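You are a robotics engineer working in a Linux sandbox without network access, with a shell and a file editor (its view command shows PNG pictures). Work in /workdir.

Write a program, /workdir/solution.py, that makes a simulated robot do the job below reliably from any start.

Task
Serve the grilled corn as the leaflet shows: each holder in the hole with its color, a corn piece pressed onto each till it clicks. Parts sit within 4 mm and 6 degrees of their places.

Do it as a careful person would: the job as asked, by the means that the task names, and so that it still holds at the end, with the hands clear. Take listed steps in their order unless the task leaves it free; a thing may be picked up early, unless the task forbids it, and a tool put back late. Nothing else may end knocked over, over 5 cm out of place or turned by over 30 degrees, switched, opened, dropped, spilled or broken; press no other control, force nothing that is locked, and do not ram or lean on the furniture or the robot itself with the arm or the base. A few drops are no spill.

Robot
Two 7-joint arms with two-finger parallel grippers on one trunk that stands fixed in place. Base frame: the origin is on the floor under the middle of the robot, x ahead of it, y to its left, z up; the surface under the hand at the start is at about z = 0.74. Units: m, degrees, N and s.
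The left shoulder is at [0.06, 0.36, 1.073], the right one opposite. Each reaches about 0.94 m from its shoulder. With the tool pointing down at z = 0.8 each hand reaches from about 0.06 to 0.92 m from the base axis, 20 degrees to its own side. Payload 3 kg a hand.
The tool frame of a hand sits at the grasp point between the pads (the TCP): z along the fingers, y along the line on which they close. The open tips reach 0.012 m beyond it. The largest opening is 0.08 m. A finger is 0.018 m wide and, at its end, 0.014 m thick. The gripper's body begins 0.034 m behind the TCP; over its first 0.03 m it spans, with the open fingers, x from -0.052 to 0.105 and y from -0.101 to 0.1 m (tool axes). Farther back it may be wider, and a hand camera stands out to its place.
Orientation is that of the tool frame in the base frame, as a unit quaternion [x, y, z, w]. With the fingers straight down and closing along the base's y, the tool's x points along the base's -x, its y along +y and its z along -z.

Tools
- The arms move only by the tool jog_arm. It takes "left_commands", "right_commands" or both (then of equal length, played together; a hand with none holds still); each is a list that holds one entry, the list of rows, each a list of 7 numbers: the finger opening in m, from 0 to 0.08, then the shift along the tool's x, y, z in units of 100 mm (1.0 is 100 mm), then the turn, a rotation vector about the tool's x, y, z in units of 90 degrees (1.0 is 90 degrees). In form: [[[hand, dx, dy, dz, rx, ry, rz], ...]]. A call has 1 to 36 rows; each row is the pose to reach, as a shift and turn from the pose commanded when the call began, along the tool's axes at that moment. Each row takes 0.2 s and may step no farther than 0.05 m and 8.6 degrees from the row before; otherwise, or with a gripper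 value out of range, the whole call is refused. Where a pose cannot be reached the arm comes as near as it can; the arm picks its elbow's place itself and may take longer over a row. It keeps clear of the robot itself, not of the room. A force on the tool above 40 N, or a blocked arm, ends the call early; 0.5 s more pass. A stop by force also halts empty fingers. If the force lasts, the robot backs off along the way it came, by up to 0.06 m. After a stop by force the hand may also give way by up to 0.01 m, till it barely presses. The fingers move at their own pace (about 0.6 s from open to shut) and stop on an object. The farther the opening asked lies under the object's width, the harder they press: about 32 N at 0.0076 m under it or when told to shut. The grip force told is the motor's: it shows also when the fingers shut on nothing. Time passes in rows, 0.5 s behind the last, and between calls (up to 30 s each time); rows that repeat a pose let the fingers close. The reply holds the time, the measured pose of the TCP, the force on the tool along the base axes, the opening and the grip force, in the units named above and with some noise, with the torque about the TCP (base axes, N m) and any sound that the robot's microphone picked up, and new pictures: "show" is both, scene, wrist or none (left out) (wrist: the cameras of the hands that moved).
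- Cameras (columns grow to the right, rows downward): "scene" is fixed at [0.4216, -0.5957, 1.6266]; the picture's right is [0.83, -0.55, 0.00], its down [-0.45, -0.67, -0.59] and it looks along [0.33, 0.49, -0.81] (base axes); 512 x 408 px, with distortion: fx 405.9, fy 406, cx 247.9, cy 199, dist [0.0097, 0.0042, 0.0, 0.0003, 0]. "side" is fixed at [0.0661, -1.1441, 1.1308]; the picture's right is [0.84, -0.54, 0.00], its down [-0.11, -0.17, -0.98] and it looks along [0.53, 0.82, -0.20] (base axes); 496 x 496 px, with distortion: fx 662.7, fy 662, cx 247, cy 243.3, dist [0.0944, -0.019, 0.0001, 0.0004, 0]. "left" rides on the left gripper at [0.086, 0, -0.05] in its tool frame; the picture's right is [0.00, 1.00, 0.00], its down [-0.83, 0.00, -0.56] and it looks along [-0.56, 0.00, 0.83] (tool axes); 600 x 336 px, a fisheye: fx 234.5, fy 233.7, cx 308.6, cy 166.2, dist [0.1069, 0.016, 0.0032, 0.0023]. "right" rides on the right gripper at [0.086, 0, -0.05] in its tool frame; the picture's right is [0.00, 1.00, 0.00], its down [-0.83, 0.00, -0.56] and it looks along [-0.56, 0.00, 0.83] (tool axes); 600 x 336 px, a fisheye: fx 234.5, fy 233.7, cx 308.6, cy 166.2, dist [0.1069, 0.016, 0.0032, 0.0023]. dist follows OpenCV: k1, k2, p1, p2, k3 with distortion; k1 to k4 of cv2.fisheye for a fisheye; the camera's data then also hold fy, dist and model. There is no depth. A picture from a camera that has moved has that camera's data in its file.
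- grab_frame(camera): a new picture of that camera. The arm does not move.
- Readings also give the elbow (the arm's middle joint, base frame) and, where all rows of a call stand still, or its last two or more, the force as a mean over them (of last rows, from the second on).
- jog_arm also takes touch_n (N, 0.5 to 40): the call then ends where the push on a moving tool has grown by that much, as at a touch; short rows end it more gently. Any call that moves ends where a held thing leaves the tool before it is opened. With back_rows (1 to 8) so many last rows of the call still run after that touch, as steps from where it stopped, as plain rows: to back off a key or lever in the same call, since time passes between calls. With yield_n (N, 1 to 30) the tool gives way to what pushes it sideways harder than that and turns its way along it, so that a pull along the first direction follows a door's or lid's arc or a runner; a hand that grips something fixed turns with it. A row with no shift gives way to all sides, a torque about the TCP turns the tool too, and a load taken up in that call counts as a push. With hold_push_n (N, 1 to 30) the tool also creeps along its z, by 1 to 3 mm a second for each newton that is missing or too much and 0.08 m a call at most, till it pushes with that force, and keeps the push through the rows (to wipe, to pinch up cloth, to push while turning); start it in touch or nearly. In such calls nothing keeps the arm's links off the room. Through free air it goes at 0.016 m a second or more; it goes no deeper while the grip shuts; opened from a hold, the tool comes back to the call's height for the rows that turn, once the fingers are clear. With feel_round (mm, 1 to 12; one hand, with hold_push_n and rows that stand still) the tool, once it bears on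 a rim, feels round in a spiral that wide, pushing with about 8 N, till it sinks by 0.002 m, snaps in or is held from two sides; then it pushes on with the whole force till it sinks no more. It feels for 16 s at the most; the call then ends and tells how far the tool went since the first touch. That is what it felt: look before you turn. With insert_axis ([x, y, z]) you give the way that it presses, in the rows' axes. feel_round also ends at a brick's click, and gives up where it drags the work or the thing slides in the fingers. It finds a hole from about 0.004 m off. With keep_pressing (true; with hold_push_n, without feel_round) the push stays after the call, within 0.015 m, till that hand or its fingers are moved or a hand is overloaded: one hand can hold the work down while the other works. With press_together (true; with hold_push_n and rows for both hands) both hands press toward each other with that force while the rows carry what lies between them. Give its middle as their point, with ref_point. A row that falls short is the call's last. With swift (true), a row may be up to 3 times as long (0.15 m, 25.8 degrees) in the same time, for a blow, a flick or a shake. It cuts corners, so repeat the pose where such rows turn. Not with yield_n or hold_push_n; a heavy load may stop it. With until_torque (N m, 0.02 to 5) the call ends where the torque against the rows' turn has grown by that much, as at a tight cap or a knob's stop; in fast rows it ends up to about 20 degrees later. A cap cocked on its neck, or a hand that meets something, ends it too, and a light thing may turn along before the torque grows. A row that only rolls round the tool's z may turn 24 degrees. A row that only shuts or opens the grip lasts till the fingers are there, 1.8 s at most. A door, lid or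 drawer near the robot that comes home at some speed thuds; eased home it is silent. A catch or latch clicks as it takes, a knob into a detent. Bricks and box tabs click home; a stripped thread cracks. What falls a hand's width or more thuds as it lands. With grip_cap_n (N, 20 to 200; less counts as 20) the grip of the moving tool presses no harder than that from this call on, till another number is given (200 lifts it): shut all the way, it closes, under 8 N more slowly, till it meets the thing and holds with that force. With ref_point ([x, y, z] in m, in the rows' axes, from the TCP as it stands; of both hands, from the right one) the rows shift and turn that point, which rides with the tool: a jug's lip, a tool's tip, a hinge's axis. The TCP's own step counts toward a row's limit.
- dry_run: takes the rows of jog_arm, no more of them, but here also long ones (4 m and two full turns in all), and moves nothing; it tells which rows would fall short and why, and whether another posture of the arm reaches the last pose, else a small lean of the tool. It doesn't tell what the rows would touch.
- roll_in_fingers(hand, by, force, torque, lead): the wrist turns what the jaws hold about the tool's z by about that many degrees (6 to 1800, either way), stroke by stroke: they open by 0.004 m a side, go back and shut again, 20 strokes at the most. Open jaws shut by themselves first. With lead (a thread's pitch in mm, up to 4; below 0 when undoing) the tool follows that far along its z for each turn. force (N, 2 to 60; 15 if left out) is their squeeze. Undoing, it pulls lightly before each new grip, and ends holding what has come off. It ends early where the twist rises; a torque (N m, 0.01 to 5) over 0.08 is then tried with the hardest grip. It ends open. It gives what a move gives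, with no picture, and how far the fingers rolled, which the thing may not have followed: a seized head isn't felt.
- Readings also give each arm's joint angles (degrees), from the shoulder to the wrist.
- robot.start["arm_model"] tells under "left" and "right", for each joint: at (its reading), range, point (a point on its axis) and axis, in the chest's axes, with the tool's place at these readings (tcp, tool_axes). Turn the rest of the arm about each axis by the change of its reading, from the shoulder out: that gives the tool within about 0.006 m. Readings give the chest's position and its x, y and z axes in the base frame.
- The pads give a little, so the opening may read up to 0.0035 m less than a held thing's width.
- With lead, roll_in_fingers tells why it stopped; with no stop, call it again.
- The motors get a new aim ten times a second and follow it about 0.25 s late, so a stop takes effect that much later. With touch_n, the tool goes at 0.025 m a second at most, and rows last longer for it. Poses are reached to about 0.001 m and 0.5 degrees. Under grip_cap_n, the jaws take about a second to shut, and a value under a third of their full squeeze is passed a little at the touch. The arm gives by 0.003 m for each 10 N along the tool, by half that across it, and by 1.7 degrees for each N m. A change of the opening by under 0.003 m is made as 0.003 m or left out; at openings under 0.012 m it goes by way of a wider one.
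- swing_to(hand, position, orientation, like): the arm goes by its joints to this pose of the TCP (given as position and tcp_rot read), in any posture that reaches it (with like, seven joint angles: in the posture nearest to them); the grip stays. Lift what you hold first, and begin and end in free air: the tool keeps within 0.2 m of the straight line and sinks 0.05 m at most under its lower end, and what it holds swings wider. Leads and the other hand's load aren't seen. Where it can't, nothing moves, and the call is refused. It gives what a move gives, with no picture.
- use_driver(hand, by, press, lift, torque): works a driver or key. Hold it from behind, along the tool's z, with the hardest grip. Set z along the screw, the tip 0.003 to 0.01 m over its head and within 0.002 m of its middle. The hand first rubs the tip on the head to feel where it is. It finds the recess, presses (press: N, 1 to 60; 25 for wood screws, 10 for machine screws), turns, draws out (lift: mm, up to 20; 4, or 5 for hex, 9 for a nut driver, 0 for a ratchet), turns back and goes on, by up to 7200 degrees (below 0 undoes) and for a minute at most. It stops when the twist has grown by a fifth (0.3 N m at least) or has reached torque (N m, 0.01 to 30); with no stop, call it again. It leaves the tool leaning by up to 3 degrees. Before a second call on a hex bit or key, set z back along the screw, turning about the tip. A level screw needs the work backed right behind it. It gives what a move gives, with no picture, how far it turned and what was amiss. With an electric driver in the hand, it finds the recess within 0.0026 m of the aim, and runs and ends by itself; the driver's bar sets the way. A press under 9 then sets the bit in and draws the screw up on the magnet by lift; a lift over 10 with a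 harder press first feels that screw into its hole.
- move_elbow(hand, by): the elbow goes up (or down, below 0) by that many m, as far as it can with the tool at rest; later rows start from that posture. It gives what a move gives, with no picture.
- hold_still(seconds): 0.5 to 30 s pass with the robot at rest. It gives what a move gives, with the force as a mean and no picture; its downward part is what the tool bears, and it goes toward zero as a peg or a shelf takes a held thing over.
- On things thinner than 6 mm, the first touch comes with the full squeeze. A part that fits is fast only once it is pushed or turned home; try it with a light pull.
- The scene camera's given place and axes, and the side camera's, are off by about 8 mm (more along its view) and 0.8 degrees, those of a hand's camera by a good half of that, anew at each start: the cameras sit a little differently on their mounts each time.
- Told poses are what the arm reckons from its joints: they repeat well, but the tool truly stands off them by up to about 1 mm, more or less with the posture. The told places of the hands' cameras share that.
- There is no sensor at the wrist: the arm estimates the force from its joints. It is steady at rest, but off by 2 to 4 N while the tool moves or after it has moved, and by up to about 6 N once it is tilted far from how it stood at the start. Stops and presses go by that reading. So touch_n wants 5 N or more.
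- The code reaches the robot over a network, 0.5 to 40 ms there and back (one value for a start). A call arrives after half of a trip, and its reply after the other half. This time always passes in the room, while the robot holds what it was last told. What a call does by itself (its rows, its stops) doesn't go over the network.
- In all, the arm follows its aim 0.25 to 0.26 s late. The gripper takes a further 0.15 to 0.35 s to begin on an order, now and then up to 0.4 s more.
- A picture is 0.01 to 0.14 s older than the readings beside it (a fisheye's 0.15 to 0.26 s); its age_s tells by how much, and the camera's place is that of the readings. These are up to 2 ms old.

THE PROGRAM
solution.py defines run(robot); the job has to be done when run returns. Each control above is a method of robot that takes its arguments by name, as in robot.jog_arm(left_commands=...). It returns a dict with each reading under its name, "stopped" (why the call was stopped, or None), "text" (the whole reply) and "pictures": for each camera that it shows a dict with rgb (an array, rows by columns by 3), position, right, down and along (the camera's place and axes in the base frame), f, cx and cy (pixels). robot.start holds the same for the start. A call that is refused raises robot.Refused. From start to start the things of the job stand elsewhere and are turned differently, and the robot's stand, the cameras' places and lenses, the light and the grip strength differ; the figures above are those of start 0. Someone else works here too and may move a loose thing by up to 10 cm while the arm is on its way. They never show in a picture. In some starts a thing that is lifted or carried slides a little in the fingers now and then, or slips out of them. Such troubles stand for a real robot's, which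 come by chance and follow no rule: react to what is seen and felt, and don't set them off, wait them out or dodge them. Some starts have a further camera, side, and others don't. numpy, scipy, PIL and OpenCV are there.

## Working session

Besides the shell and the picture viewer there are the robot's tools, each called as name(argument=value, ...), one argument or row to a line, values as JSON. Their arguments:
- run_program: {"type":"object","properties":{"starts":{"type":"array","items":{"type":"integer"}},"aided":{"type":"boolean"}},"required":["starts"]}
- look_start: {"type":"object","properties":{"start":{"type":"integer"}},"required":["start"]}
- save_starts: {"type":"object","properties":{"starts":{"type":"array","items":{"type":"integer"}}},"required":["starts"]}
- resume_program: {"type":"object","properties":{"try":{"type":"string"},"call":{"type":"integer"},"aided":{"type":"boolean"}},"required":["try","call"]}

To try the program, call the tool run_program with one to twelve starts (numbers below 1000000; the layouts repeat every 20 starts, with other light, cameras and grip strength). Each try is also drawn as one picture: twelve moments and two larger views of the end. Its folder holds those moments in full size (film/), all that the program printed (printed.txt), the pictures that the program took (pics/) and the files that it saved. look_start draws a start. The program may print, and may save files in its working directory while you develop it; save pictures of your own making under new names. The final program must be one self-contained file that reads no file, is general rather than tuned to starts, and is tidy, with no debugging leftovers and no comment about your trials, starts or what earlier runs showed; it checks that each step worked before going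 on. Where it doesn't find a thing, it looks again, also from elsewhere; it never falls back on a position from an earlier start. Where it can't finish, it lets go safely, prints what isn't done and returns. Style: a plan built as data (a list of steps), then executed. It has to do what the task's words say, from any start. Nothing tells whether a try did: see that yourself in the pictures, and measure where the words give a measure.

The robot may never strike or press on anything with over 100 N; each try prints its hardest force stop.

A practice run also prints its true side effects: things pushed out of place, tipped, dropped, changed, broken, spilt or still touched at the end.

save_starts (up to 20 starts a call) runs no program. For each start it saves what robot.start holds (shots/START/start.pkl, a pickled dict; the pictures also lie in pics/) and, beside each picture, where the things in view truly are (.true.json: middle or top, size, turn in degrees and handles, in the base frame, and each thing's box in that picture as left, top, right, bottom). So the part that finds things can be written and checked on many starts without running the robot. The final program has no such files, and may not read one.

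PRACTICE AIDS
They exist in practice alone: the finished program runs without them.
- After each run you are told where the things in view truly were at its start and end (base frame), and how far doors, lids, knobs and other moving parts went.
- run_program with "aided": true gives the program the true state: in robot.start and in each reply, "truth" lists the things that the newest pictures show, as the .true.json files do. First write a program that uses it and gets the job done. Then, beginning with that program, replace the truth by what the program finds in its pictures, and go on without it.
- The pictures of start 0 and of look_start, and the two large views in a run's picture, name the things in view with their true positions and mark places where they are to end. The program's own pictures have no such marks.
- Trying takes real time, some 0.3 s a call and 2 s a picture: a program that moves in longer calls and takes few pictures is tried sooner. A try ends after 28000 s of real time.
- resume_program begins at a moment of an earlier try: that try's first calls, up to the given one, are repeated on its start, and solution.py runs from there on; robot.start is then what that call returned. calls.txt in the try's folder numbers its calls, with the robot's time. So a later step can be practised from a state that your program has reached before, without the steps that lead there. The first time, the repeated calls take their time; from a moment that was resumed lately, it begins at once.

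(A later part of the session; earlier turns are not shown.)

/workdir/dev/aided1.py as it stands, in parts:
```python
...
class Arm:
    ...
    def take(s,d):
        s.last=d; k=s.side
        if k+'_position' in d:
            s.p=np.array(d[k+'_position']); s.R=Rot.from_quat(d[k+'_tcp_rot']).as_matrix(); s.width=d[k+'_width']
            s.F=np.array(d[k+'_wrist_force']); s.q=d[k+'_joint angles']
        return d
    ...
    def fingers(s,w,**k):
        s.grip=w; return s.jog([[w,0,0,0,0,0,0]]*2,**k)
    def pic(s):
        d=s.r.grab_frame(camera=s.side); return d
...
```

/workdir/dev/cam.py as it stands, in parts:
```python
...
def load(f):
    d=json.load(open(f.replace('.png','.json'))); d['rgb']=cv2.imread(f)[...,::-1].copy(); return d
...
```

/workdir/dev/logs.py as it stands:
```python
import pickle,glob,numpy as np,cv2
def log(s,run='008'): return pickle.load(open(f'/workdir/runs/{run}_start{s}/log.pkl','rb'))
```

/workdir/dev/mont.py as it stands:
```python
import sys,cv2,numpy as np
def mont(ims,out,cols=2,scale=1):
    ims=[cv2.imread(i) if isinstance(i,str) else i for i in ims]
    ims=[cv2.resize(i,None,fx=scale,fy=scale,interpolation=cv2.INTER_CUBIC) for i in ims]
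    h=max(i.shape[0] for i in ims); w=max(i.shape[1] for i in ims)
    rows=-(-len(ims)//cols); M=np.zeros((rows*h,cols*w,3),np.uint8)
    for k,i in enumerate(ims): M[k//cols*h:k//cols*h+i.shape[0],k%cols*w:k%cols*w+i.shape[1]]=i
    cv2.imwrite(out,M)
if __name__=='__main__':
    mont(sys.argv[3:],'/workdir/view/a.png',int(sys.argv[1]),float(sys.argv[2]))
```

View /workdir/view/a.png

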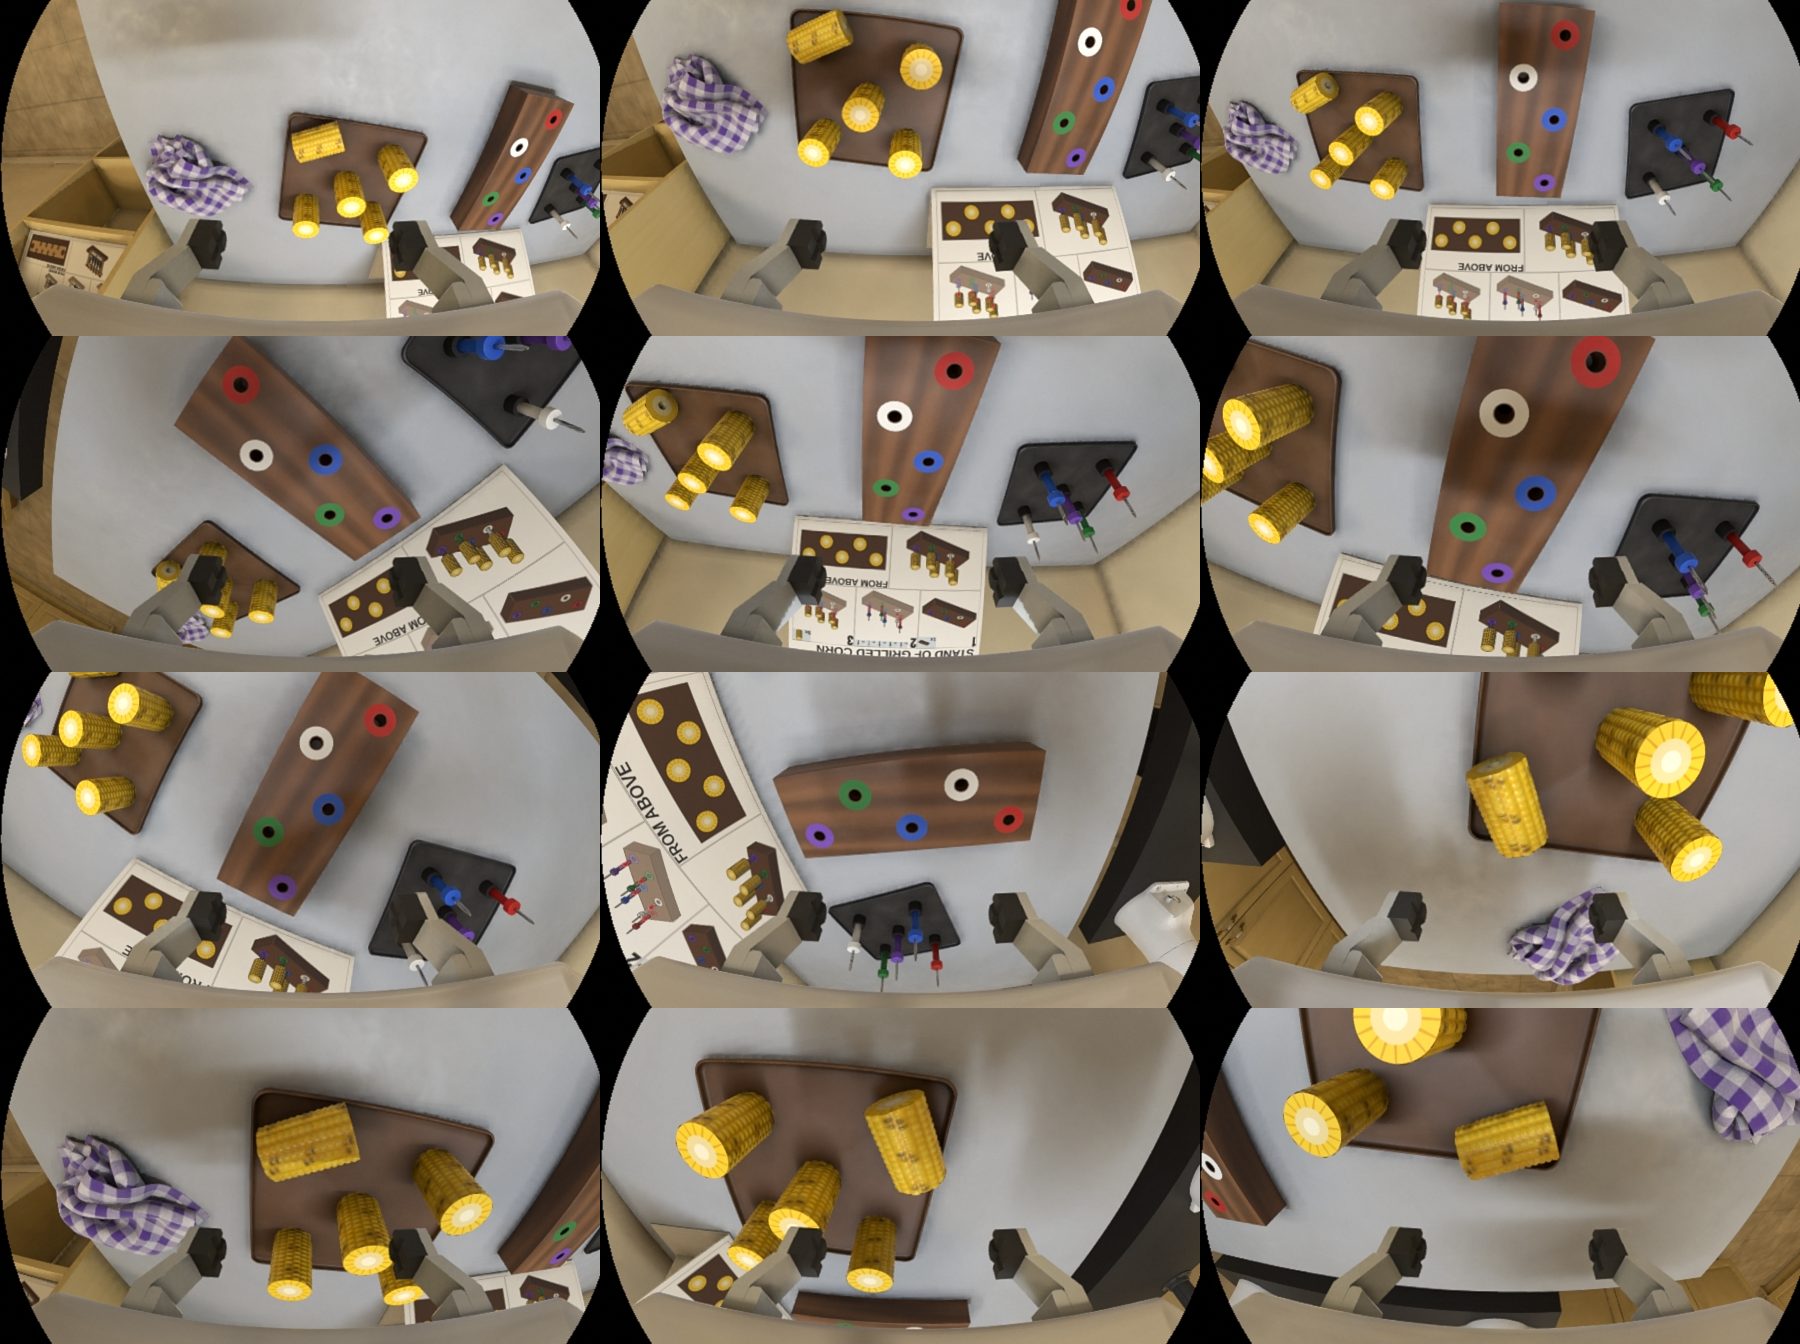

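```bash
mkdir -p /workdir/src; cd /workdir/src; cat > a_head.py <<'E'
"""Serve grilled corn: each holder in the hole of its colour, then a corn piece clicked onto each.

The hand cameras find everything. They are first calibrated on the coloured rings of the stand.
Lengths are in m and angles in degrees, in the robot's base frame unless a name says otherwise.
"""
import itertools
from dataclasses import dataclass, replace

import cv2
import numpy as np
from scipy.optimize import least_squares, linear_sum_assignment
from scipy.spatial.transform import Rotation

UP = np.array([0.0, 0.0, 1.0])
TABLE = 0.74
TRAY_FLOOR, TRAY_RIM, SOCKET_TOP = TABLE + 0.004, TABLE + 0.011, TABLE + 0.024
STAND_LENGTH, STAND_WIDTH, STAND_TOP = 0.31, 0.12, TABLE + 0.047
HOLES = np.array([[-0.12, 0.025, 0], [-0.06, -0.025, 0], [0, 0.025, 0], [0.06, -0.025, 0], [0.12, 0.025, 0]])
HOLE_FLOOR = STAND_TOP - 0.032
COLOURS = ("red", "white", "blue", "green", "purple")
WORK_AREA = ((0.33, 0.92), (-0.72, 0.72))


class Trouble(Exception):
    """Something did not go as expected; the step may be tried again."""


# ---------------------------------------------------------------- geometry

def unit(v):
    return v / (np.linalg.norm(v, axis=-1, keepdims=True) + 1e-12)


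def dot(a, b):
    return np.sum(a * b, axis=-1, keepdims=True)


def turn(axis, degrees):
    return cv2.Rodrigues(np.radians(degrees) * np.array(axis, float))[0]


def level(heading):
    """Horizontal unit vector(s) of a heading."""
    a = np.radians(heading)
    return np.stack([np.cos(a), np.sin(a), np.zeros_like(a)], -1)


def heading_of(v):
    return np.degrees(np.arctan2(v[1], v[0]))


def angle_between(a, b):
    return np.degrees(np.arccos(np.clip(np.dot(a, b), -1, 1)))


def at_height(point, z):
    return np.array([point[0], point[1], z])


def apart(a, b):
    """Horizontal distance."""
    return float(np.hypot(a[0] - b[0], a[1] - b[1]))


def tool_axes(yaw, pitch=0.0):
    """Fingers down; at yaw 0 the camera is on the robot's side; a positive pitch raises the camera."""
    return turn(UP, yaw) @ np.diag([-1.0, 1.0, -1.0]) @ turn([0, 1, 0], pitch)


@dataclass(frozen=True)
class Shape:
    """A turned body. Heights count along its axis from the bottom end."""
    rims: tuple       # (height, radius, +1 / -1 for a face that looks up / down, 0 for a flat ring)
    sides: tuple      # (height, radius) where the flanks are looked for
    solid: tuple      # (height, radius) of balls that fill the body
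    probe: tuple      # (height, radius) of a place that is sure to show the body's colour
    length: float
    width: float      # what the fingers read when they hold it


RING = Shape(rims=((0, 0.019, 0), (0, -0.0075, 0)), sides=(), solid=(), probe=(0, 0.013), length=0, width=0)
HOLDER = Shape(rims=((0, 0.007, -1), (0.064, 0.012, -1), (0.0745, 0.012, 1)),
               sides=tuple((h, 0.007) for h in np.linspace(0.003, 0.052, 10)) + ((0.067, 0.012), (0.072, 0.012)),
               solid=((0.007, 0.008), (0.022, 0.008), (0.037, 0.008), (0.052, 0.008), (0.066, 0.013),
                      (0.082, 0.004), (0.092, 0.004), (0.102, 0.004), (0.111, 0.003)),
               probe=(0.066, 0.006), length=0.114, width=0.0044)
CORN = Shape(rims=((0, 0.023, -1), (0.072, 0.023, 1)),
             sides=tuple((h, 0.0235) for h in np.linspace(0.005, 0.067, 8)),
             solid=((0.016, 0.026), (0.036, 0.026), (0.052, 0.027)),
             probe=(0.036, 0.016), length=0.072, width=0.047)


@dataclass(eq=False)
class Part:
    shape: Shape
    colour: str
    foot: np.ndarray      # middle of the bottom end
    axis: np.ndarray      # from the bottom end to the top
    score: float = 0.0    # how well it matched the pictures, 1 at best

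    def at(self, height):
        return self.foot + height * self.axis

    @property
    def middle(self):
        return self.at(self.shape.length / 2)

    @property
    def lying(self):
        return abs(self.axis[2]) < 0.7

    def flipped(self):
        return replace(self, foot=self.at(self.shape.length), axis=-self.axis)

    def balls(self):
        return np.array([[*self.at(h), r] for h, r in self.shape.solid])


@dataclass
class Stand:
    centre: np.ndarray    # middle of the top face
    yaw: float
    colours: tuple = ()

    def place(self, points):
        return self.centre + points @ turn(UP, self.yaw).T

    def hole(self, colour):
        return self.place(HOLES[self.colours.index(colour)])

    def ring(self, colour):
        return Part(RING, colour, self.hole(colour), UP)


def hand_boxes(opening):
    """The hand as boxes (low corner, high corner) in the tool frame; the first four are the fingers."""
    w = opening / 2
    return np.array([[[-0.009, w, -0.012], [0.009, w + 0.014, 0.012]],
                     [[-0.009, -w - 0.014, -0.012], [0.009, -w, 0.012]],
                     [[-0.011, w, -0.034], [0.011, w + 0.027, -0.012]],
                     [[-0.011, -w - 0.027, -0.034], [0.011, -w, -0.012]],
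                     [[-0.022, -0.102, -0.06], [0.022, 0.102, -0.034]],
                     [[-0.03, -0.104, -0.11], [0.03, 0.104, -0.06]],
                     [[-0.054, -0.025, -0.085], [-0.02, 0.025, -0.044]],
                     [[0.074, -0.015, -0.085], [0.112, 0.015, -0.048]],
                     [[0.03, -0.015, -0.1], [0.08, 0.015, -0.068]],
                     [[-0.046, -0.095, -0.15], [0.046, 0.095, -0.11]],
                     [[-0.06, -0.06, -0.29], [0.06, 0.06, -0.15]]])


def box_corners(boxes):
    pick = np.array(list(itertools.product((0, 1), repeat=3)))
    return boxes[:, pick, np.arange(3)]


E
cat > b_vision.py <<'E'
# ---------------------------------------------------------------- pictures

HUES = {"red": (358, 9, 0.50), "corn": (47, 10, 0.50), "green": (135, 35, 0.25),
        "blue": (219, 17, 0.35), "purple": (270, 20, 0.30), "wood": (19, 10, 0.22)}


def ramp(x, low, high):
    return np.clip((x - low) / (high - low), 0, 1)


class Camera:
    """What is learnt about a hand camera: its colour cast, and how it truly sits on its mount."""

    def __init__(self):
        self.gain = None
        self.mount = np.zeros(6)    # shift (m) and turn (rad) in the camera's own axes

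    def balance(self, rgb):
        """Scales the colours so that the grey table looks grey."""
        rgb = rgb.astype(np.float32) / 255
        if self.gain is None:
            hsv = cv2.cvtColor(rgb, cv2.COLOR_RGB2HSV)
            self.gain = 0.65 / np.median(rgb[(hsv[..., 1] < 0.2) & (hsv[..., 2] > 0.3)], axis=0)
        return rgb * self.gain


class Picture:
    def __init__(self, shot, camera, tcp, axes, opening):
        self.shot, self.camera, self.tcp, self.axes, self.opening = shot, camera, tcp, axes, opening
        self.rgb = camera.balance(shot["rgb"])
        self.maps = {}
        self.clear = self.unhidden()

    def pose(self):
        told = np.array([self.shot[k] for k in ("right", "down", "along")])
        mount = self.camera.mount
        return self.shot["position"] + mount[:3] @ told, cv2.Rodrigues(mount[3:])[0] @ told

    def project(self, points):
        position, axes = self.pose()
        local = (points - position) @ axes.T
        radius = np.hypot(local[..., 0], local[..., 1]) + 1e-9
        angle = np.arctan2(radius, local[..., 2])
        bent = angle * np.polyval([*self.shot["dist"][3::-1], 1.0], angle * angle)
        scale = (bent / radius)[..., None] * [self.shot["f"], self.shot["fy"]]
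        return local[..., :2] * scale + [self.shot["cx"], self.shot["cy"]]

    def unhidden(self):
        """1 where the picture shows the room, 0 outside the lens and on the hand's own fingers."""
        mask = np.zeros(self.rgb.shape[:2], np.uint8)
        cv2.circle(mask, (round(self.shot["cx"]), round(self.shot["cy"])), round(1.2 * self.shot["f"]), 1, -1)
        for corners in box_corners(hand_boxes(self.opening)[:4]):
            pixels = self.project(self.tcp + corners @ self.axes.T)
            cv2.fillConvexPoly(mask, cv2.convexHull(pixels.round().astype(np.int32)), 0)
        mask[-25:] = 0
        return cv2.erode(mask, np.ones((5, 5)), borderValue=0).astype(np.float32)

    def map(self, colour):
        """How much each pixel looks like the colour, from 0 to 1."""
        if colour not in self.maps:
            hue, saturation, value = cv2.split(cv2.cvtColor(cv2.GaussianBlur(self.rgb, (0, 0), 0.6), cv2.COLOR_RGB2HSV))
            if colour == "white":
                found = ramp(saturation, 0.42, 0.30) * ramp(value, 0.28, 0.42)
            elif colour == "table":
                found = ramp(saturation, 0.40, 0.28) * ramp(value, 0.26, 0.34) * ramp(value, 0.95, 0.85)
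            elif colour == "dark":
                found = ramp(value, 0.36, 0.24) * ramp(saturation * value, 0.12, 0.07)
            else:
                centre, spread, least = HUES[colour]
                found = (ramp(np.abs((hue - centre + 180) % 360 - 180), spread + 6, spread)
                         * ramp(saturation, least, least + 0.15) * ramp(saturation * value, 0.04, 0.09))
            self.maps[colour] = found.astype(np.float32)
        return self.maps[colour]

    def read(self, image, pixels):
        """The image's values at an array (rows, columns, 2) of pixels."""
        return cv2.remap(image, pixels.astype(np.float32), None, cv2.INTER_LINEAR)

    def seen(self, colour, points):
        """The colour's map at an array (rows, columns, 3) of points, and whether they are in view."""
        pixels = self.project(points)
        return self.read(self.map(colour), pixels), self.read(self.clear, pixels)


def table_grid(step, z, area=WORK_AREA):
    x, y = np.meshgrid(np.arange(*area[0], step), np.arange(*area[1], step))
    return np.stack([x, y, np.full_like(x, z)], -1)


def seen_in_all(pictures, colour, points):
    """The colour's map at the points, as a mean over the pictures that show them."""
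    found, shown = np.array([picture.seen(colour, points) for picture in pictures]).swapaxes(0, 1)
    return (found * shown).sum(0) / (shown.sum(0) + 0.05)


# ---------------------------------------------------------------- matching outlines

def outline(shape, feet, axes, eye):
    """For many poses of a shape: points of its outline as seen from eye, the way out, and which count."""
    feet, axes = feet[:, None], axes[:, None]
    towards = eye - feet
    front = towards - dot(towards, axes) * axes
    reach = np.linalg.norm(front, axis=-1, keepdims=True) + 1e-9
    front = front / reach
    side = np.cross(axes, front)
    around = (np.arange(20)[:, None] + 0.5) * np.pi / 10
    radial = np.cos(around) * front + np.sin(around) * side
    points, ways, counts = [], [], []
    for height, radius, face in shape.rims:
        points.append(feet + height * axes + radius * radial)
        across, along = dot(eye - points[-1], radial), dot(eye - points[-1], axes)
        ways.append(np.sign(along) * unit(along * radial - across * axes))
        counts.append(across * along * face <= 0)
    if shape.sides:
        height, radius = np.array(shape.sides).T[..., None]
        sine = np.minimum(radius / reach, 1)
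        for sign in (-1, 1):
            ways.append(sine * front + sign * np.sqrt(1 - sine ** 2) * side)
            points.append(feet + height * axes + radius * ways[-1])
            counts.append(sine < 1)
    return np.concatenate(points, 1), np.concatenate(ways, 1), np.concatenate(counts, 1)[..., 0]


def match(pictures, part, feet, axes, margin, above=0.0):
    """How well each pose of the part fits the pictures.

    A margin of some pixels compares colours inside and outside the outline (1 at best);
    margin 0 sums the contrast right on the outline. What lies under the height `above` is hidden.
    """
    total, weight = 0.0, 0.0
    for picture in pictures:
        eye = picture.pose()[0]
        points, ways, counts = outline(part.shape, feet, axes, eye)
        pixels = picture.project(points)
        normals = unit(picture.project(points + 0.0005 * ways) - pixels)
        counts = counts * (points[..., 2] > above) * picture.read(picture.clear, pixels)
        colour = picture.map(part.colour)
        inside = picture.read(colour, pixels - max(margin, 2.0) * normals)
        if margin:
            fit = inside * (2 - 0.7 * picture.read(colour, pixels + margin * normals)) - 1
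        else:
            step = picture.read(picture.rgb, pixels + normals) - picture.read(picture.rgb, pixels - normals)
            fit = (0.2 + 0.8 * inside) * np.tanh(2.5 * np.linalg.norm(step, axis=-1))
        total, weight = total + (fit * counts).sum(1), weight + counts.sum(1)
    return total / np.maximum(weight, 22)


def pixel_size(pictures, point):
    return min(np.linalg.norm(picture.pose()[0] - point) / picture.shot["f"] for picture in pictures)


def refine(pictures, part, shifts, turns=(), pivot=None, above=0.0, stiffness=0.0):
    """The pose near the part's that fits best. Shifts and turns (rotation vectors) span the search."""
    pivot = part.middle if pivot is None else pivot
    shifts, turns = np.reshape(shifts, (-1, 3)), np.reshape(turns, (-1, 3))
    count = len(shifts) + len(turns)
    steps = {2: 9, 3: 7, 4: 5}.get(count, 3)
    grid = np.array(list(itertools.product(np.linspace(-1, 1, steps), repeat=count)))

    def poses(amounts):
        rotations = Rotation.from_rotvec(amounts[:, len(shifts):] @ turns, degrees=True)
        return pivot + amounts[:, :len(shifts)] @ shifts + rotations.apply(part.foot - pivot), rotations.apply(part.axis)

    pixel = pixel_size(pictures, part.middle)
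    span = np.linalg.norm(shifts, axis=1).max() / pixel
    thinnest = min(abs(rim[1]) for rim in part.shape.rims) / pixel
    best, scale = np.zeros(count), 1.0
    while scale * span > 0.15:
        margin = 0 if scale * span < 2.5 else np.clip(scale * span / 3, 1.5, max(0.7 * thinnest, 1.5))
        amounts = best + scale * grid
        scores = match(pictures, part, *poses(amounts), margin, above) - stiffness * np.sum(amounts ** 2, 1)
        best, scale = amounts[scores.argmax()], scale * (0.4 if steps > 5 else 0.6)
    feet, axes = poses(best[None])
    return replace(part, foot=feet[0], axis=axes[0], score=match(pictures, part, feet, axes, 2.0, above)[0])


def on_table(reach):
    return [[reach, 0, 0], [0, reach, 0]]


# ---------------------------------------------------------------- the stand

def locate_stand(pictures):
    """The pose at which a wooden top with five coloured rings fits best."""
    step, half = 0.004, 46
    grid = table_grid(step, STAND_TOP, ((0.2, 1.05), (-0.7, 0.7)))
    wood = seen_in_all(pictures, "wood", grid)
    paint = np.max([seen_in_all(pictures, colour, grid) for colour in COLOURS], axis=0)
    offsets = table_grid(1, 0, ((-half, half + 1),) * 2) * step
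    best = (-np.inf, None)
    for yaw in range(0, 360, 4):
        local = offsets @ turn(UP, yaw)
        beyond = np.maximum(np.abs(local[..., 0]) - STAND_LENGTH / 2, np.abs(local[..., 1]) - STAND_WIDTH / 2)
        from_hole = np.linalg.norm(local[:, :, None] - HOLES, axis=-1).min(-1)
        rings, top, border = (from_hole > 0.007) & (from_hole < 0.019), (beyond < 0) & (from_hole > 0.023), abs(beyond - 0.014) < 0.01
        rings, top, border = (mask.astype(np.float32) / mask.sum() for mask in (rings, top, border))
        scores = (cv2.filter2D(wood, -1, top - rings - 0.5 * border, borderType=cv2.BORDER_CONSTANT)
                  + cv2.filter2D(paint, -1, rings - top, borderType=cv2.BORDER_CONSTANT))
        if scores.max() > best[0]:
            best = (scores.max(), Stand(grid.reshape(-1, 3)[scores.argmax()], yaw))
    return best


def ring_colours(pictures, stand):
    """The colour of each hole's ring."""
    points = stand.place(HOLES)[:, None] + 0.013 * level(np.arange(0, 360, 20))
    shares = np.array([seen_in_all(pictures, colour, points).mean(1) for colour in COLOURS]).T
    holes, colours = linear_sum_assignment(-shares)
    return tuple(COLOURS[c] for c in colours), shares[holes, colours].min()


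def sight_rings(picture, stand, reach):
    """The rings that are plain to see near their expected places, as (hole's number, ring)."""
    rings = [refine([picture], stand.ring(colour), on_table(reach)) for colour in stand.colours]
    return [(i, ring) for i, ring in enumerate(rings) if ring.score > 0.7
            and picture.seen("wood", ring.foot + 0.02 * level(np.arange(0, 360, 30))[None])[1].min() > 0.9]


def calibrate(camera, pictures, stand):
    """Fits the camera's mount and the stand's pose to several views; also gives the misfit in pixels."""
    sightings = []

    def misfit(x):
        camera.mount = x[:6]
        holes = Stand(x[6:9], x[9]).place(HOLES)
        errors = [(picture.project(holes[numbers]) - pixels).ravel() for picture, numbers, pixels in sightings]
        return np.concatenate([*errors, x[:3] / 0.02, x[3:6] / 0.025, [(x[8] - STAND_TOP) / 0.001]])

    for reach in (0.016, 0.005):
        sightings.clear()
        for picture in pictures:
            rings = sight_rings(picture, stand, reach)
            if rings:
                sightings.append((picture, [i for i, _ in rings], picture.project(np.array([r.foot for _, r in rings]))))
        if sum(len(numbers) for _, numbers, _ in sightings) < 12:
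            return stand, np.inf
        fit = least_squares(misfit, [*camera.mount, *stand.centre, stand.yaw], loss="soft_l1", f_scale=0.5,
                            x_scale=[0.001] * 9 + [0.1])
        camera.mount, stand = fit.x[:6], replace(stand, centre=fit.x[6:9], yaw=fit.x[9])
    return stand, np.percentile(np.abs(fit.fun[:-7]), 85)


E
cat > ../dev/ev.py <<'E'
import sys,time,pickle,numpy as np,cv2
np.set_printoptions(suppress=True,precision=2,linewidth=200)
import glob,os
src=''.join(open(f).read() for f in sorted(glob.glob('/workdir/src/*.py')))
open('/workdir/dev/sol.py','w').write(src)
sys.path.insert(0,'/workdir/dev')
from sol import *
from logs import log
from mont import mont
STARTS=[1,2,4,5,9,13,16,18]
def pics(L,side,tag,cam): return [Picture(l['pic'],cam,l['p'],l['R'],l['width']) for l in L if l['side']==side and l['tag'].startswith(tag)]
def tru(L,name):
    T={}
    for l in L:
        for t in l['truth']:
            if name in t['name']:
                if not any(np.linalg.norm(np.array(k)-t['centre'])<.02 for k in T): T[tuple(t['centre'])]=t
    return list(T.values())
def draw(pic,parts,scale=2):
    im=cv2.resize(np.clip(pic.rgb*255*(0.5+0.5*pic.clear[...,None]),0,255).astype(np.uint8),None,fx=scale,fy=scale,interpolation=cv2.INTER_CUBIC)[...,::-1].copy()
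    for p in parts:
        P,w,c=outline(p.shape,p.foot[None],p.axis[None],pic.pose()[0])
        for u in pic.project(P[0][c[0]]):
            if np.abs(u).max()<2000: cv2.circle(im,tuple(((u+.5)*scale-.5).round().astype(int)),1,(255,0,255) if p.colour not in('purple','red') else (0,255,255),-1)
    return im
E
cat > ../dev/t1.py <<'E'
from ev import *
C={}
for s in STARTS:
    L=log(s); T=tru(L,'corn stand')[0]
    for side in('left','right'):
        cam=Camera(); P=pics(L,side,'survey',cam); t=time.time()
        sc,st=locate_stand(P[2:]); cols,q=ring_colours(P[2:],st); st.colours=cols; t1=time.time()-t
        e0=(st.centre-T['centre'])[:2]*1000,(st.yaw-T['yaw']+180)%360-180
        t=time.time(); st2,mis=calibrate(cam,pics(L,side,'calib',cam),st)
        print(s,side,'sc %.2f q %.2f'%(sc,q),cols==COLOURS,e0,'| cal',(st2.centre-[*T['centre'][:2],.787])*1000,'%.2f'%((st2.yaw-T['yaw']+180)%360-180),'mis %.2f'%mis,cam.mount[:3]*1000,np.degrees(cam.mount[3:]),'t %.1f %.1f'%(t1,time.time()-t))
        C[s,side]=(cam.mount,cam.gain,st2.centre,st2.yaw)
pickle.dump(C,open('cal.pkl','wb'))
E
cd ../dev; python3 t1.py
```

```text
1 left sc 1.40 q 0.49 True (array([ 5., -2.]), -1.0) | cal [ 0.56 -0.84  0.12] 0.27 mis 0.21 [ 1.73 -2.65  6.8 ] [-0.07 -0.01 -0.02] t 5.9 2.2
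1 right sc 1.21 q 0.86 True (array([-3.,  2.]), -1.0) | cal [0.56 0.26 0.5 ] 0.19 mis 0.29 [-2.48 -0.75 -1.9 ] [ 0.46 -0.27 -0.27] t 5.9 2.3
2 left sc 1.50 q 0.94 True (array([5., 0.]), 1.0) | cal [-0.62 -0.55  0.35] 0.10 mis 0.29 [-3.29 -4.72  4.71] [-0.03 -0.35 -0.08] t 6.3 2.3
2 right sc 1.20 q 0.92 True (array([-7.,  0.]), 1.0) | cal [-0.23 -0.96  0.08] -0.38 mis 0.19 [-2.67  4.41 -1.11] [ 0.39 -0.03 -0.09] t 5.8 2.2
4 left sc 1.44 q 0.85 True (array([ 3., -1.]), 1.0) | cal [-1.02  0.49 -0.19] 0.17 mis 0.52 [ 3.89 -3.88 -5.26] [ 0.04 -0.14 -0.01] t 6.3 2.2
4 right sc 1.55 q 0.78 True (array([-1.,  3.]), 1.0) | cal [-0.23 -0.44  0.46] -0.10 mis 0.17 [-4.39 -3.29  5.77] [ 0.4  -0.15 -0.  ] t 6.1 2.1
5 left sc 1.40 q 0.95 True (array([-8.,  2.]), 0.0) | cal [-1.42 -0.66  1.03] -0.23 mis 0.28 [-3.74  6.51  4.54] [ 0.06 -0.02  0.07] t 5.9 2.2
5 right sc 1.25 q 0.94 True (array([-8.,  2.]), 0.0) | cal [-0.49  0.16  0.66] 0.45 mis 0.44 [-4.05  0.03 -5.02] [ 0.65 -0.08  0.02] t 6.1 2.4
9 left sc 1.50 q 0.95 True (array([ 7., -1.]), 1.0) | cal [ 1.32 -0.34  1.79] -0.64 mis 0.43 [ 0.85 -3.36 -2.84] [ 0.04  0.14 -0.18] t 6.2 2.0
9 right sc 1.35 q 0.82 True (array([-5.,  7.]), 1.0) | cal [-0.88  0.21  0.04] -0.17 mis 0.26 [-3.64  1.26 -0.84] [0.09 0.11 0.19] t 5.8 2.0
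13 left sc 1.23 q 0.83 True (array([-4.,  0.]), 0.0) | cal [-0.02 -0.47  0.21] -0.65 mis 0.47 [-1.24  2.86 -4.04] [-0.02 -0.09  0.3 ] t 6.0 2.1
13 right sc 1.08 q 0.93 True (array([ 0., -4.]), 0.0) | cal [0.05 0.7  0.06] -0.43 mis 0.28 [ 3.37 -1.61 -7.09] [ 0.07 -0.06 -0.02] t 5.8 2.0
16 left sc 1.32 q 0.88 True (array([ 1., -3.]), 2.0) | cal [-0.04 -0.34  0.18] -0.18 mis 0.29 [-1.6  -1.4   3.42] [ 0.31 -0.18 -0.66] t 6.2 2.2
16 right sc 1.06 q 0.63 True (array([-7.,  1.]), 2.0) | cal [-0.21 -0.55  0.27] -0.19 mis 0.25 [-0.69  4.05 -6.54] [0.61 0.05 0.22] t 6.1 2.0
18 left sc 1.45 q 0.92 True (array([-5.,  4.]), -1.0) | cal [0.48 0.72 0.23] -0.23 mis 0.33 [-1.03  4.5  -1.36] [0.23 0.03 0.23] t 6.2 2.3
18 right sc 1.33 q 0.91 True (array([ 3., -4.]), -1.0) | cal [-0.07 -0.56  0.27] -0.10 mis 0.37 [3.59 0.7  3.91] [-0.36 -0.09  0.21] t 6.1 2.2
```

```bash
cd /workdir/dev; cat > t2.py <<'E'
from ev import *
def cmap(p):
    out=np.zeros(p.rgb.shape,np.float32)
    for c,v in dict(wood=(.35,.2,.1),dark=(.1,.25,.25),white=(.7,.7,.7),red=(1,0,0),green=(0,1,0),blue=(0,.3,1),purple=(.8,0,1),corn=(1,1,0)).items():
        m=p.map(c)[...,None]; out=out*(1-m)+m*v
    return (out*255*(.4+.6*p.clear[...,None])).astype(np.uint8)[...,::-1]
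if __name__=='__main__':
    ims=[]
    for s,side,k in((1,'left',2),(16,'right',2),(13,'left',1),(5,'right',1)):
        L=log(s); cam=Camera(); P=pics(L,side,'survey',cam); ims+=[draw(P[k],[],1),cmap(P[k])]
    mont(ims,'../view/a.png',2,1)
E
python3 t2.py
```

```text
(no output)
```

View /workdir/view/a.png

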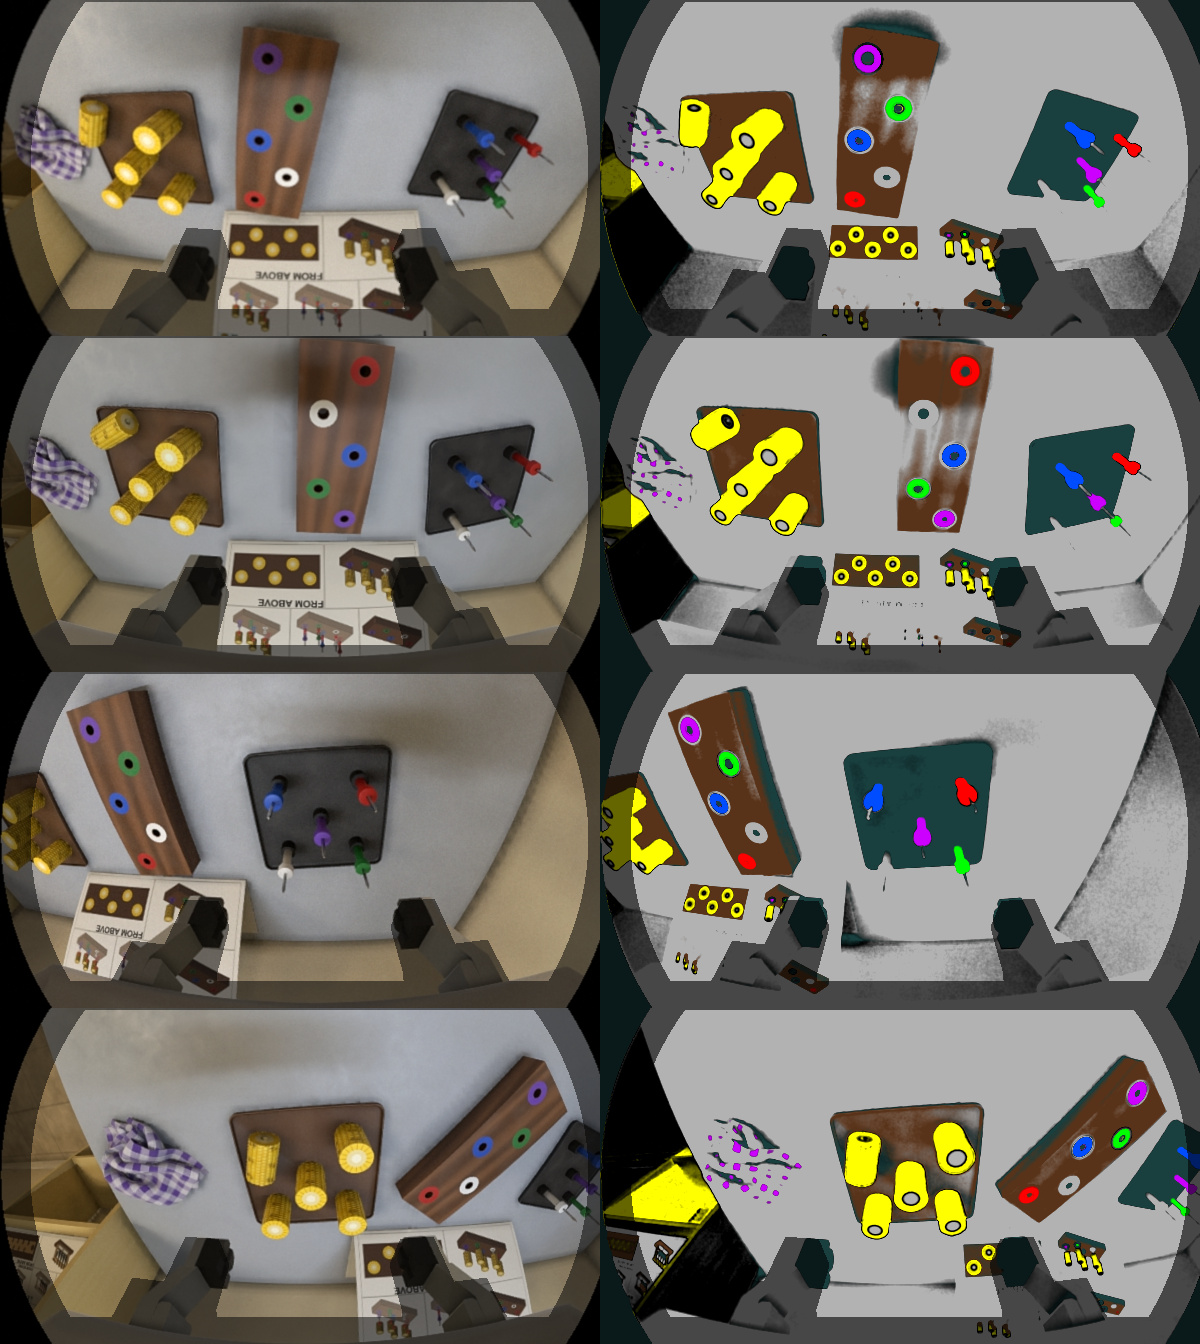

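```bash
cd /workdir/src; python3 - <<'E'
s=open('b_vision.py').read()
s=s.replace('found = ramp(saturation, 0.42, 0.30) * ramp(value, 0.28, 0.42)','found = ramp(saturation, 0.42, 0.30) * ramp(value, 0.28, 0.42) * (1 - self.map("wood"))')
s=s.replace('step, half = 0.004, 46','step, half = 0.006, 31').replace('range(0, 360, 4)','range(0, 360, 5)')
s=s.replace('"purple": (270, 20, 0.30), "wood": (19, 10, 0.22)','"purple": (275, 28, 0.25), "wood": (17, 8, 0.20)')
s+='''# ---------------------------------------------------------------- holders and corn

def resting(shape, spots, heading=None):
    """Feet and axes of a shape that stands, or lies along a heading, with its middle over the spots."""
    spots = np.array(spots, float)
    if heading is None:
        spots[..., 2] = TRAY_FLOOR if shape is HOLDER else TABLE + 0.002
        return spots, np.broadcast_to(UP, spots.shape)
    axis = level(heading) if shape is CORN else unit(level(heading) + 0.08 * UP)
    spots[..., 2] = TABLE + (0.0255 if shape is CORN else 0.0135)
    return spots - axis * shape.length / 2, np.broadcast_to(axis, spots.shape)


def hidden_under(part):
    """Under this height an upright holder is inside a socket or a hole."""
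    if part.shape is not HOLDER or part.lying:
        return 0.0
    return SOCKET_TOP if part.foot[2] < TRAY_FLOOR + 0.005 else STAND_TOP + 0.004


def settle(pictures, part, reach):
    """Refines the pose of a part that rests on something."""
    return refine(pictures, part, on_table(reach), [14 * UP] if part.lying else [], above=hidden_under(part))


def overlap(a, b):
    first, second = a.balls(), b.balls()
    distances = np.linalg.norm(first[:, None, :3] - second[:, :3], axis=-1)
    return np.any(distances < 0.72 * (first[:, 3:] + second[:, 3]))


def guesses(pictures, shape, colour, heading):
    """The best few poses on a grid over the table, for one way of resting."""
    feet, axes = resting(shape, table_grid(0.006 if shape is CORN else 0.004, 0), heading)
    height, radius = shape.probe
    centres = feet + height * axes
    likely = seen_in_all(pictures, colour, centres + radius * level(0)) > 0.3
    feet, axes, centres = feet[likely], axes[likely], centres[likely]
    if len(feet):
        probes = centres[:, None] + radius * level(np.arange(0, 360, 90))
        likely = seen_in_all(pictures, colour, probes).mean(1) > 0.55
        if colour == "white":
            likely &= seen_in_all(pictures, "dark", feet[:, None] + 0.022 * level(np.arange(0, 360, 45))).mean(1) > 0.45
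        feet, axes = feet[likely], axes[likely]
    if not len(feet):
        return []
    model = Part(shape, colour, feet[0], axes[0])
    scores = match(pictures, model, feet, axes, 3.0 if shape is CORN else 2.0, hidden_under(model))
    return [Part(shape, colour, feet[i], axes[i], scores[i]) for i in np.argsort(-scores)[:400] if scores[i] > 0.25]


def find_parts(pictures, shape, colour, most, lying=True):
    """Parts of one colour anywhere on the table, best first. A lying corn piece may be end for end."""
    headings = [None, *(range(0, 180 if shape is CORN else 360, 15) if lying else ())]
    left = sorted((g for h in headings for g in guesses(pictures, shape, colour, h)), key=lambda g: -g.score)
    tried = []
    while left and len(tried) < 2 * most + 2:
        guess = left[0]
        tried.append(settle(pictures, guess, 0.008))
        left = [g for g in left if g.lying != guess.lying or apart(g.middle, guess.middle) > 0.028]
    found = []
    for part in sorted(tried, key=lambda p: -p.score):
        if part.score > 0.45 and not any(overlap(part, other) for other in found):
            found.append(part)
    return found[:most]


'''
open('b_vision.py','w').write(s)
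E
cd ../dev; cat > t3.py <<'E'
from ev import *
C=pickle.load(open('cal.pkl','rb'))
def camera(s,side):
    cam=Camera(); cam.mount,cam.gain=C[s,side][:2]; return cam
if __name__=='__main__':
  for s in STARTS:
    L=log(s); t=time.time()
    P=pics(L,'left','survey',camera(s,'left')); o=''
    for c in COLOURS:
        F=find_parts(P,HOLDER,c,2,lying=False); T=tru(L,c+' corn')[0]
        o+=' | '+c+' '+' '.join('%s %.2f'%(((f.middle-T['centre'])[:2]*1000).round(1),f.score) for f in F)
    print(s,o,'t %.1f'%(time.time()-t)); t=time.time()
    P=pics(L,'right','survey',camera(s,'right')); T=tru(L,'piece'); o=''
    for f in find_parts(P,CORN,'corn',8):
        k=min(T,key=lambda t:apart(t['centre'],f.middle))
        o+=' | %s%s %s %.2f'%('L' if f.lying else 'U','l' if k['tilt']>10 else 'u',((f.middle-k['centre'])[:2]*1000).round(1),f.score)+(' %.0f/%.0f'%(heading_of(f.axis),k['yaw']) if f.lying else '')
    print('  ',o,'t %.1f'%(time.time()-t))
E
python3 t3.py
```

```text
Traceback (most recent call last):
  File "/workdir/dev/t3.py", line 10, in <module>
    F=find_parts(P,HOLDER,c,2,lying=False); T=tru(L,c+' corn')[0]
  File "/workdir/dev/sol.py", line 452, in find_parts
    left = sorted((g for h in headings for g in guesses(pictures, shape, colour, h)), key=lambda g: -g.score)
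  File "/workdir/dev/sol.py", line 452, in <genexpr>
    left = sorted((g for h in headings for g in guesses(pictures, shape, colour, h)), key=lambda g: -g.score)
                                                ~~~~~~~^^^^^^^^^^^^^^^^^^^^^^^^^^^^
  File "/workdir/dev/sol.py", line 438, in guesses
    likely = seen_in_all(pictures, colour, probes).mean(1) > 0.55
             ~~~~~~~~~~~^^^^^^^^^^^^^^^^^^^^^^^^^^
  File "/workdir/dev/sol.py", line 247, in seen_in_all
    found, shown = np.array([picture.seen(colour, points) for picture in pictures]).swapaxes(0, 1)
                             ~~~~~~~~~~~~^^^^^^^^^^^^^^^^
  File "/workdir/dev/sol.py", line 237, in seen
    return self.read(self.map(colour), pixels), self.read(self.clear, pixels)
           ~~~~~~~~~^^^^^^^^^^^^^^^^^^^^^^^^^^
  File "/workdir/dev/sol.py", line 232, in read
    return cv2.remap(image, pixels.astype(np.float32), None, cv2.INTER_LINEAR)
           ~~~~~~~~~^^^^^^^^^^^^^^^^^^^^^^^^^^^^^^^^^^^^^^^^^^^^^^^^^^^^^^^^^^
cv2.error: OpenCV(4.12.0) /io/opencv/modules/imgproc/src/imgwarp.cpp:1713: error: (-215:Assertion failed) dst.cols < SHRT_MAX && dst.rows < SHRT_MAX && src.cols < SHRT_MAX && src.rows < SHRT_MAX in function 'remap'
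```

```bash
cd /workdir/src; python3 - <<'E'
s=open('b_vision.py').read()
s=s.replace('''        """The image's values at an array (rows, columns, 2) of pixels."""
        return cv2.remap(image, pixels.astype(np.float32), None, cv2.INTER_LINEAR)
''','''        """The image's values at an array of pixels, 0 outside of it."""
        count = pixels.size // 2
        rows = np.resize(pixels.astype(np.float32), (count // 256 + 1, 256, 2))
        values = cv2.remap(image, rows, None, cv2.INTER_LINEAR).reshape(-1, *image.shape[2:])
        return values[:count].reshape(pixels.shape[:-1] + image.shape[2:])
''').replace("at an array (rows, columns, 3) of points","at an array of points")
s=s.replace('''    likely = seen_in_all(pictures, colour, centres + radius * level(0)) > 0.3
    feet, axes, centres = feet[likely], axes[likely], centres[likely]
    if len(feet):
        probes = centres[:, None] + radius * level(np.arange(0, 360, 90))
        likely = seen_in_all(pictures, colour, probes).mean(1) > 0.55
        if colour == "white":
            likely &= seen_in_all(pictures, "dark", feet[:, None] + 0.022 * level(np.arange(0, 360, 45))).mean(1) > 0.45
        feet, axes = feet[likely], axes[likely]
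    if not len(feet):
''','''    likely = seen_in_all(pictures, colour, centres + radius * level(0)) > 0.3
    likely[likely] = seen_around(pictures, colour, centres[likely], radius) > 0.55
    if colour == "white" and heading is None:
        likely[likely] = seen_around(pictures, "dark", feet[likely], 0.02) > 0.45
    feet, axes = feet[likely], axes[likely]
    if not len(feet):
''')
s=s.replace('''

# ---------------------------------------------------------------- matching outlines''','''

def seen_around(pictures, colour, centres, radius):
    return seen_in_all(pictures, colour, centres[:, None] + radius * level(np.arange(0, 360, 45))).mean(1)


# ---------------------------------------------------------------- matching outlines''')
s=s.replace('''    points = stand.place(HOLES)[:, None] + 0.013 * level(np.arange(0, 360, 20))
    shares = np.array([seen_in_all(pictures, colour, points).mean(1) for colour in COLOURS]).T
''','''    shares = np.array([seen_around(pictures, colour, stand.place(HOLES), 0.013) for colour in COLOURS]).T
''')
open('b_vision.py','w').write(s)
E
cd ../dev; python3 t3.py
```

```text
1  | red [ 0.5 -1.7] 0.86 | white [-0.3 -1.1] 0.59 | blue [ 0.3 -1.3] 0.84 | green [-0.3 -1.6] 0.89 | purple [ 1.1 -1.2] 0.92 t 2.7
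    | Uu [2.5 0.1] 0.80 | Uu [ 2.1 -0.6] 0.78 | Uu [ 3.3 -0.7] 0.71 | Uu [ 2.4 -1.5] 0.70 | Ll [ 2.1 -0.4] 0.68 147/145 t 3.9
2  | red [-1.4 -1.8] 0.85 | white [-1.1 -1.4] 0.51 | blue [-0.5 -1.4] 0.84 | green [-0.9 -0.9] 0.93 | purple [-0.5 -1.5] 0.91 t 2.7
    | Ll [-0.6 -1.3] 0.84 118/-60 | Uu [ 0.3 -0.7] 0.84 | Uu [ 1.6 -2.3] 0.77 | Uu [ 0.9 -2.7] 0.77 | Uu [-0.3 -2.7] 0.75 t 2.6
4  | red [-2.2 -0.4] 0.76 | white [-2.8 -0. ] 0.55 | blue [-1.3  0.4] 0.88 | green [-3.1 -0.2] 0.88 | purple [-1.1  0.6] 0.92 t 2.5
    | Uu [ 0.2 -2. ] 0.65 | Uu [ 1.4 -2.3] 0.62 | Ll [-1.3  1.4] 0.50 56/55 | Uu [ 1.7 -3.1] 0.45 t 4.6
5  | red [-1.7 -1.5] 0.85 | white  | blue [-0.4 -1. ] 0.86 | green [-0.9 -1.5] 0.76 | purple [ 0.  -0.8] 0.91 t 2.7
    | Uu [1.4 0.8] 0.89 | Uu [2.2 3. ] 0.87 | Ll [3.9 0.4] 0.83 170/78 | Uu [2.8 1.5] 0.65 | Uu [2.9 2.1] 0.64 t 4.0
9  | red [ 2.6 -1.6] 0.74 | white [ 2.8 -2.3] 0.46 | blue [ 2. -2.] 0.90 | green [ 3.  -2.5] 0.85 | purple [ 3.3 -1.6] 0.93 t 2.7
    | Uu [ 0.4 -0.5] 0.77 | Ll [ 1.4 -1.1] 0.68 120/-59 | Uu [ 0.8 -0.5] 0.66 | Uu [ 1.8 -1.3] 0.62 | Uu [ 2.1 -1.2] 0.58 t 4.1
13  | red [ 1.2 -1.4] 0.86 | white [ 0.3 -1.5] 0.50 | blue [ 1.2 -0.8] 0.87 | green [ 1.3 -0.4] 0.90 | purple [ 1.5 -1.5] 0.92 t 2.8
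    | Uu [ 1.9 -0.1] 0.84 | Uu [ 2.7 -0.1] 0.81 | Uu [ 3.8 -1.6] 0.74 | Ll [0.9 1.5] 0.70 -2/-9 | Uu [ 3.  -0.7] 0.67 t 3.3
16  | red [-1.3 -0.9] 0.79 | white [-1.7  0.2] 0.55 | blue [-0.6  0.7] 0.82 | green [-1.5 -0.2] 0.92 | purple [-0.7 -0.4] 0.91 t 2.8
    | Uu [ 1.4 -0.3] 0.85 | Uu [1.8 0. ] 0.83 | Uu [ 2.1 -0.3] 0.81 | Uu [1.6 0.1] 0.77 | Ll [2.  0.1] 0.76 108/-70 t 2.4
18  | red [-0.3 -0.4] 0.83 | white [-0.5  0.2] 0.52 | blue [-1.   0.3] 0.87 | green [-0.4  0.3] 0.90 | purple [-0.1 -0.2] 0.91 t 2.8
    | Uu [ 0.9 -0.1] 0.91 | Uu [ 0.5 -0.8] 0.79 | Ll [ 1.3 -1.7] 0.72 80/-100 | Uu [ 2.1 -1.2] 0.71 | Uu [ 1.3 -0.8] 0.65 t 3.7
```

```bash
cd /workdir/dev; cat > t4.py <<'E'
from t3 import *
from t2 import cmap
ims=[]
for s,side,ks in((4,'right',(0,1)),(5,'left',(0,1))):
    L=log(s); P=pics(L,side,'survey',camera(s,side))
    F=find_parts(P,CORN,'corn',8) if side=='right' else [Part(HOLDER,'white',at_height(tru(L,'white')[0]['centre'],.744),UP)]
    for k in ks: ims+=[draw(P[k],F,1),cmap(P[k])]
mont(ims,'../view/a.png',2,1.3)
E
python3 t4.py
```

```text
(no output)
```

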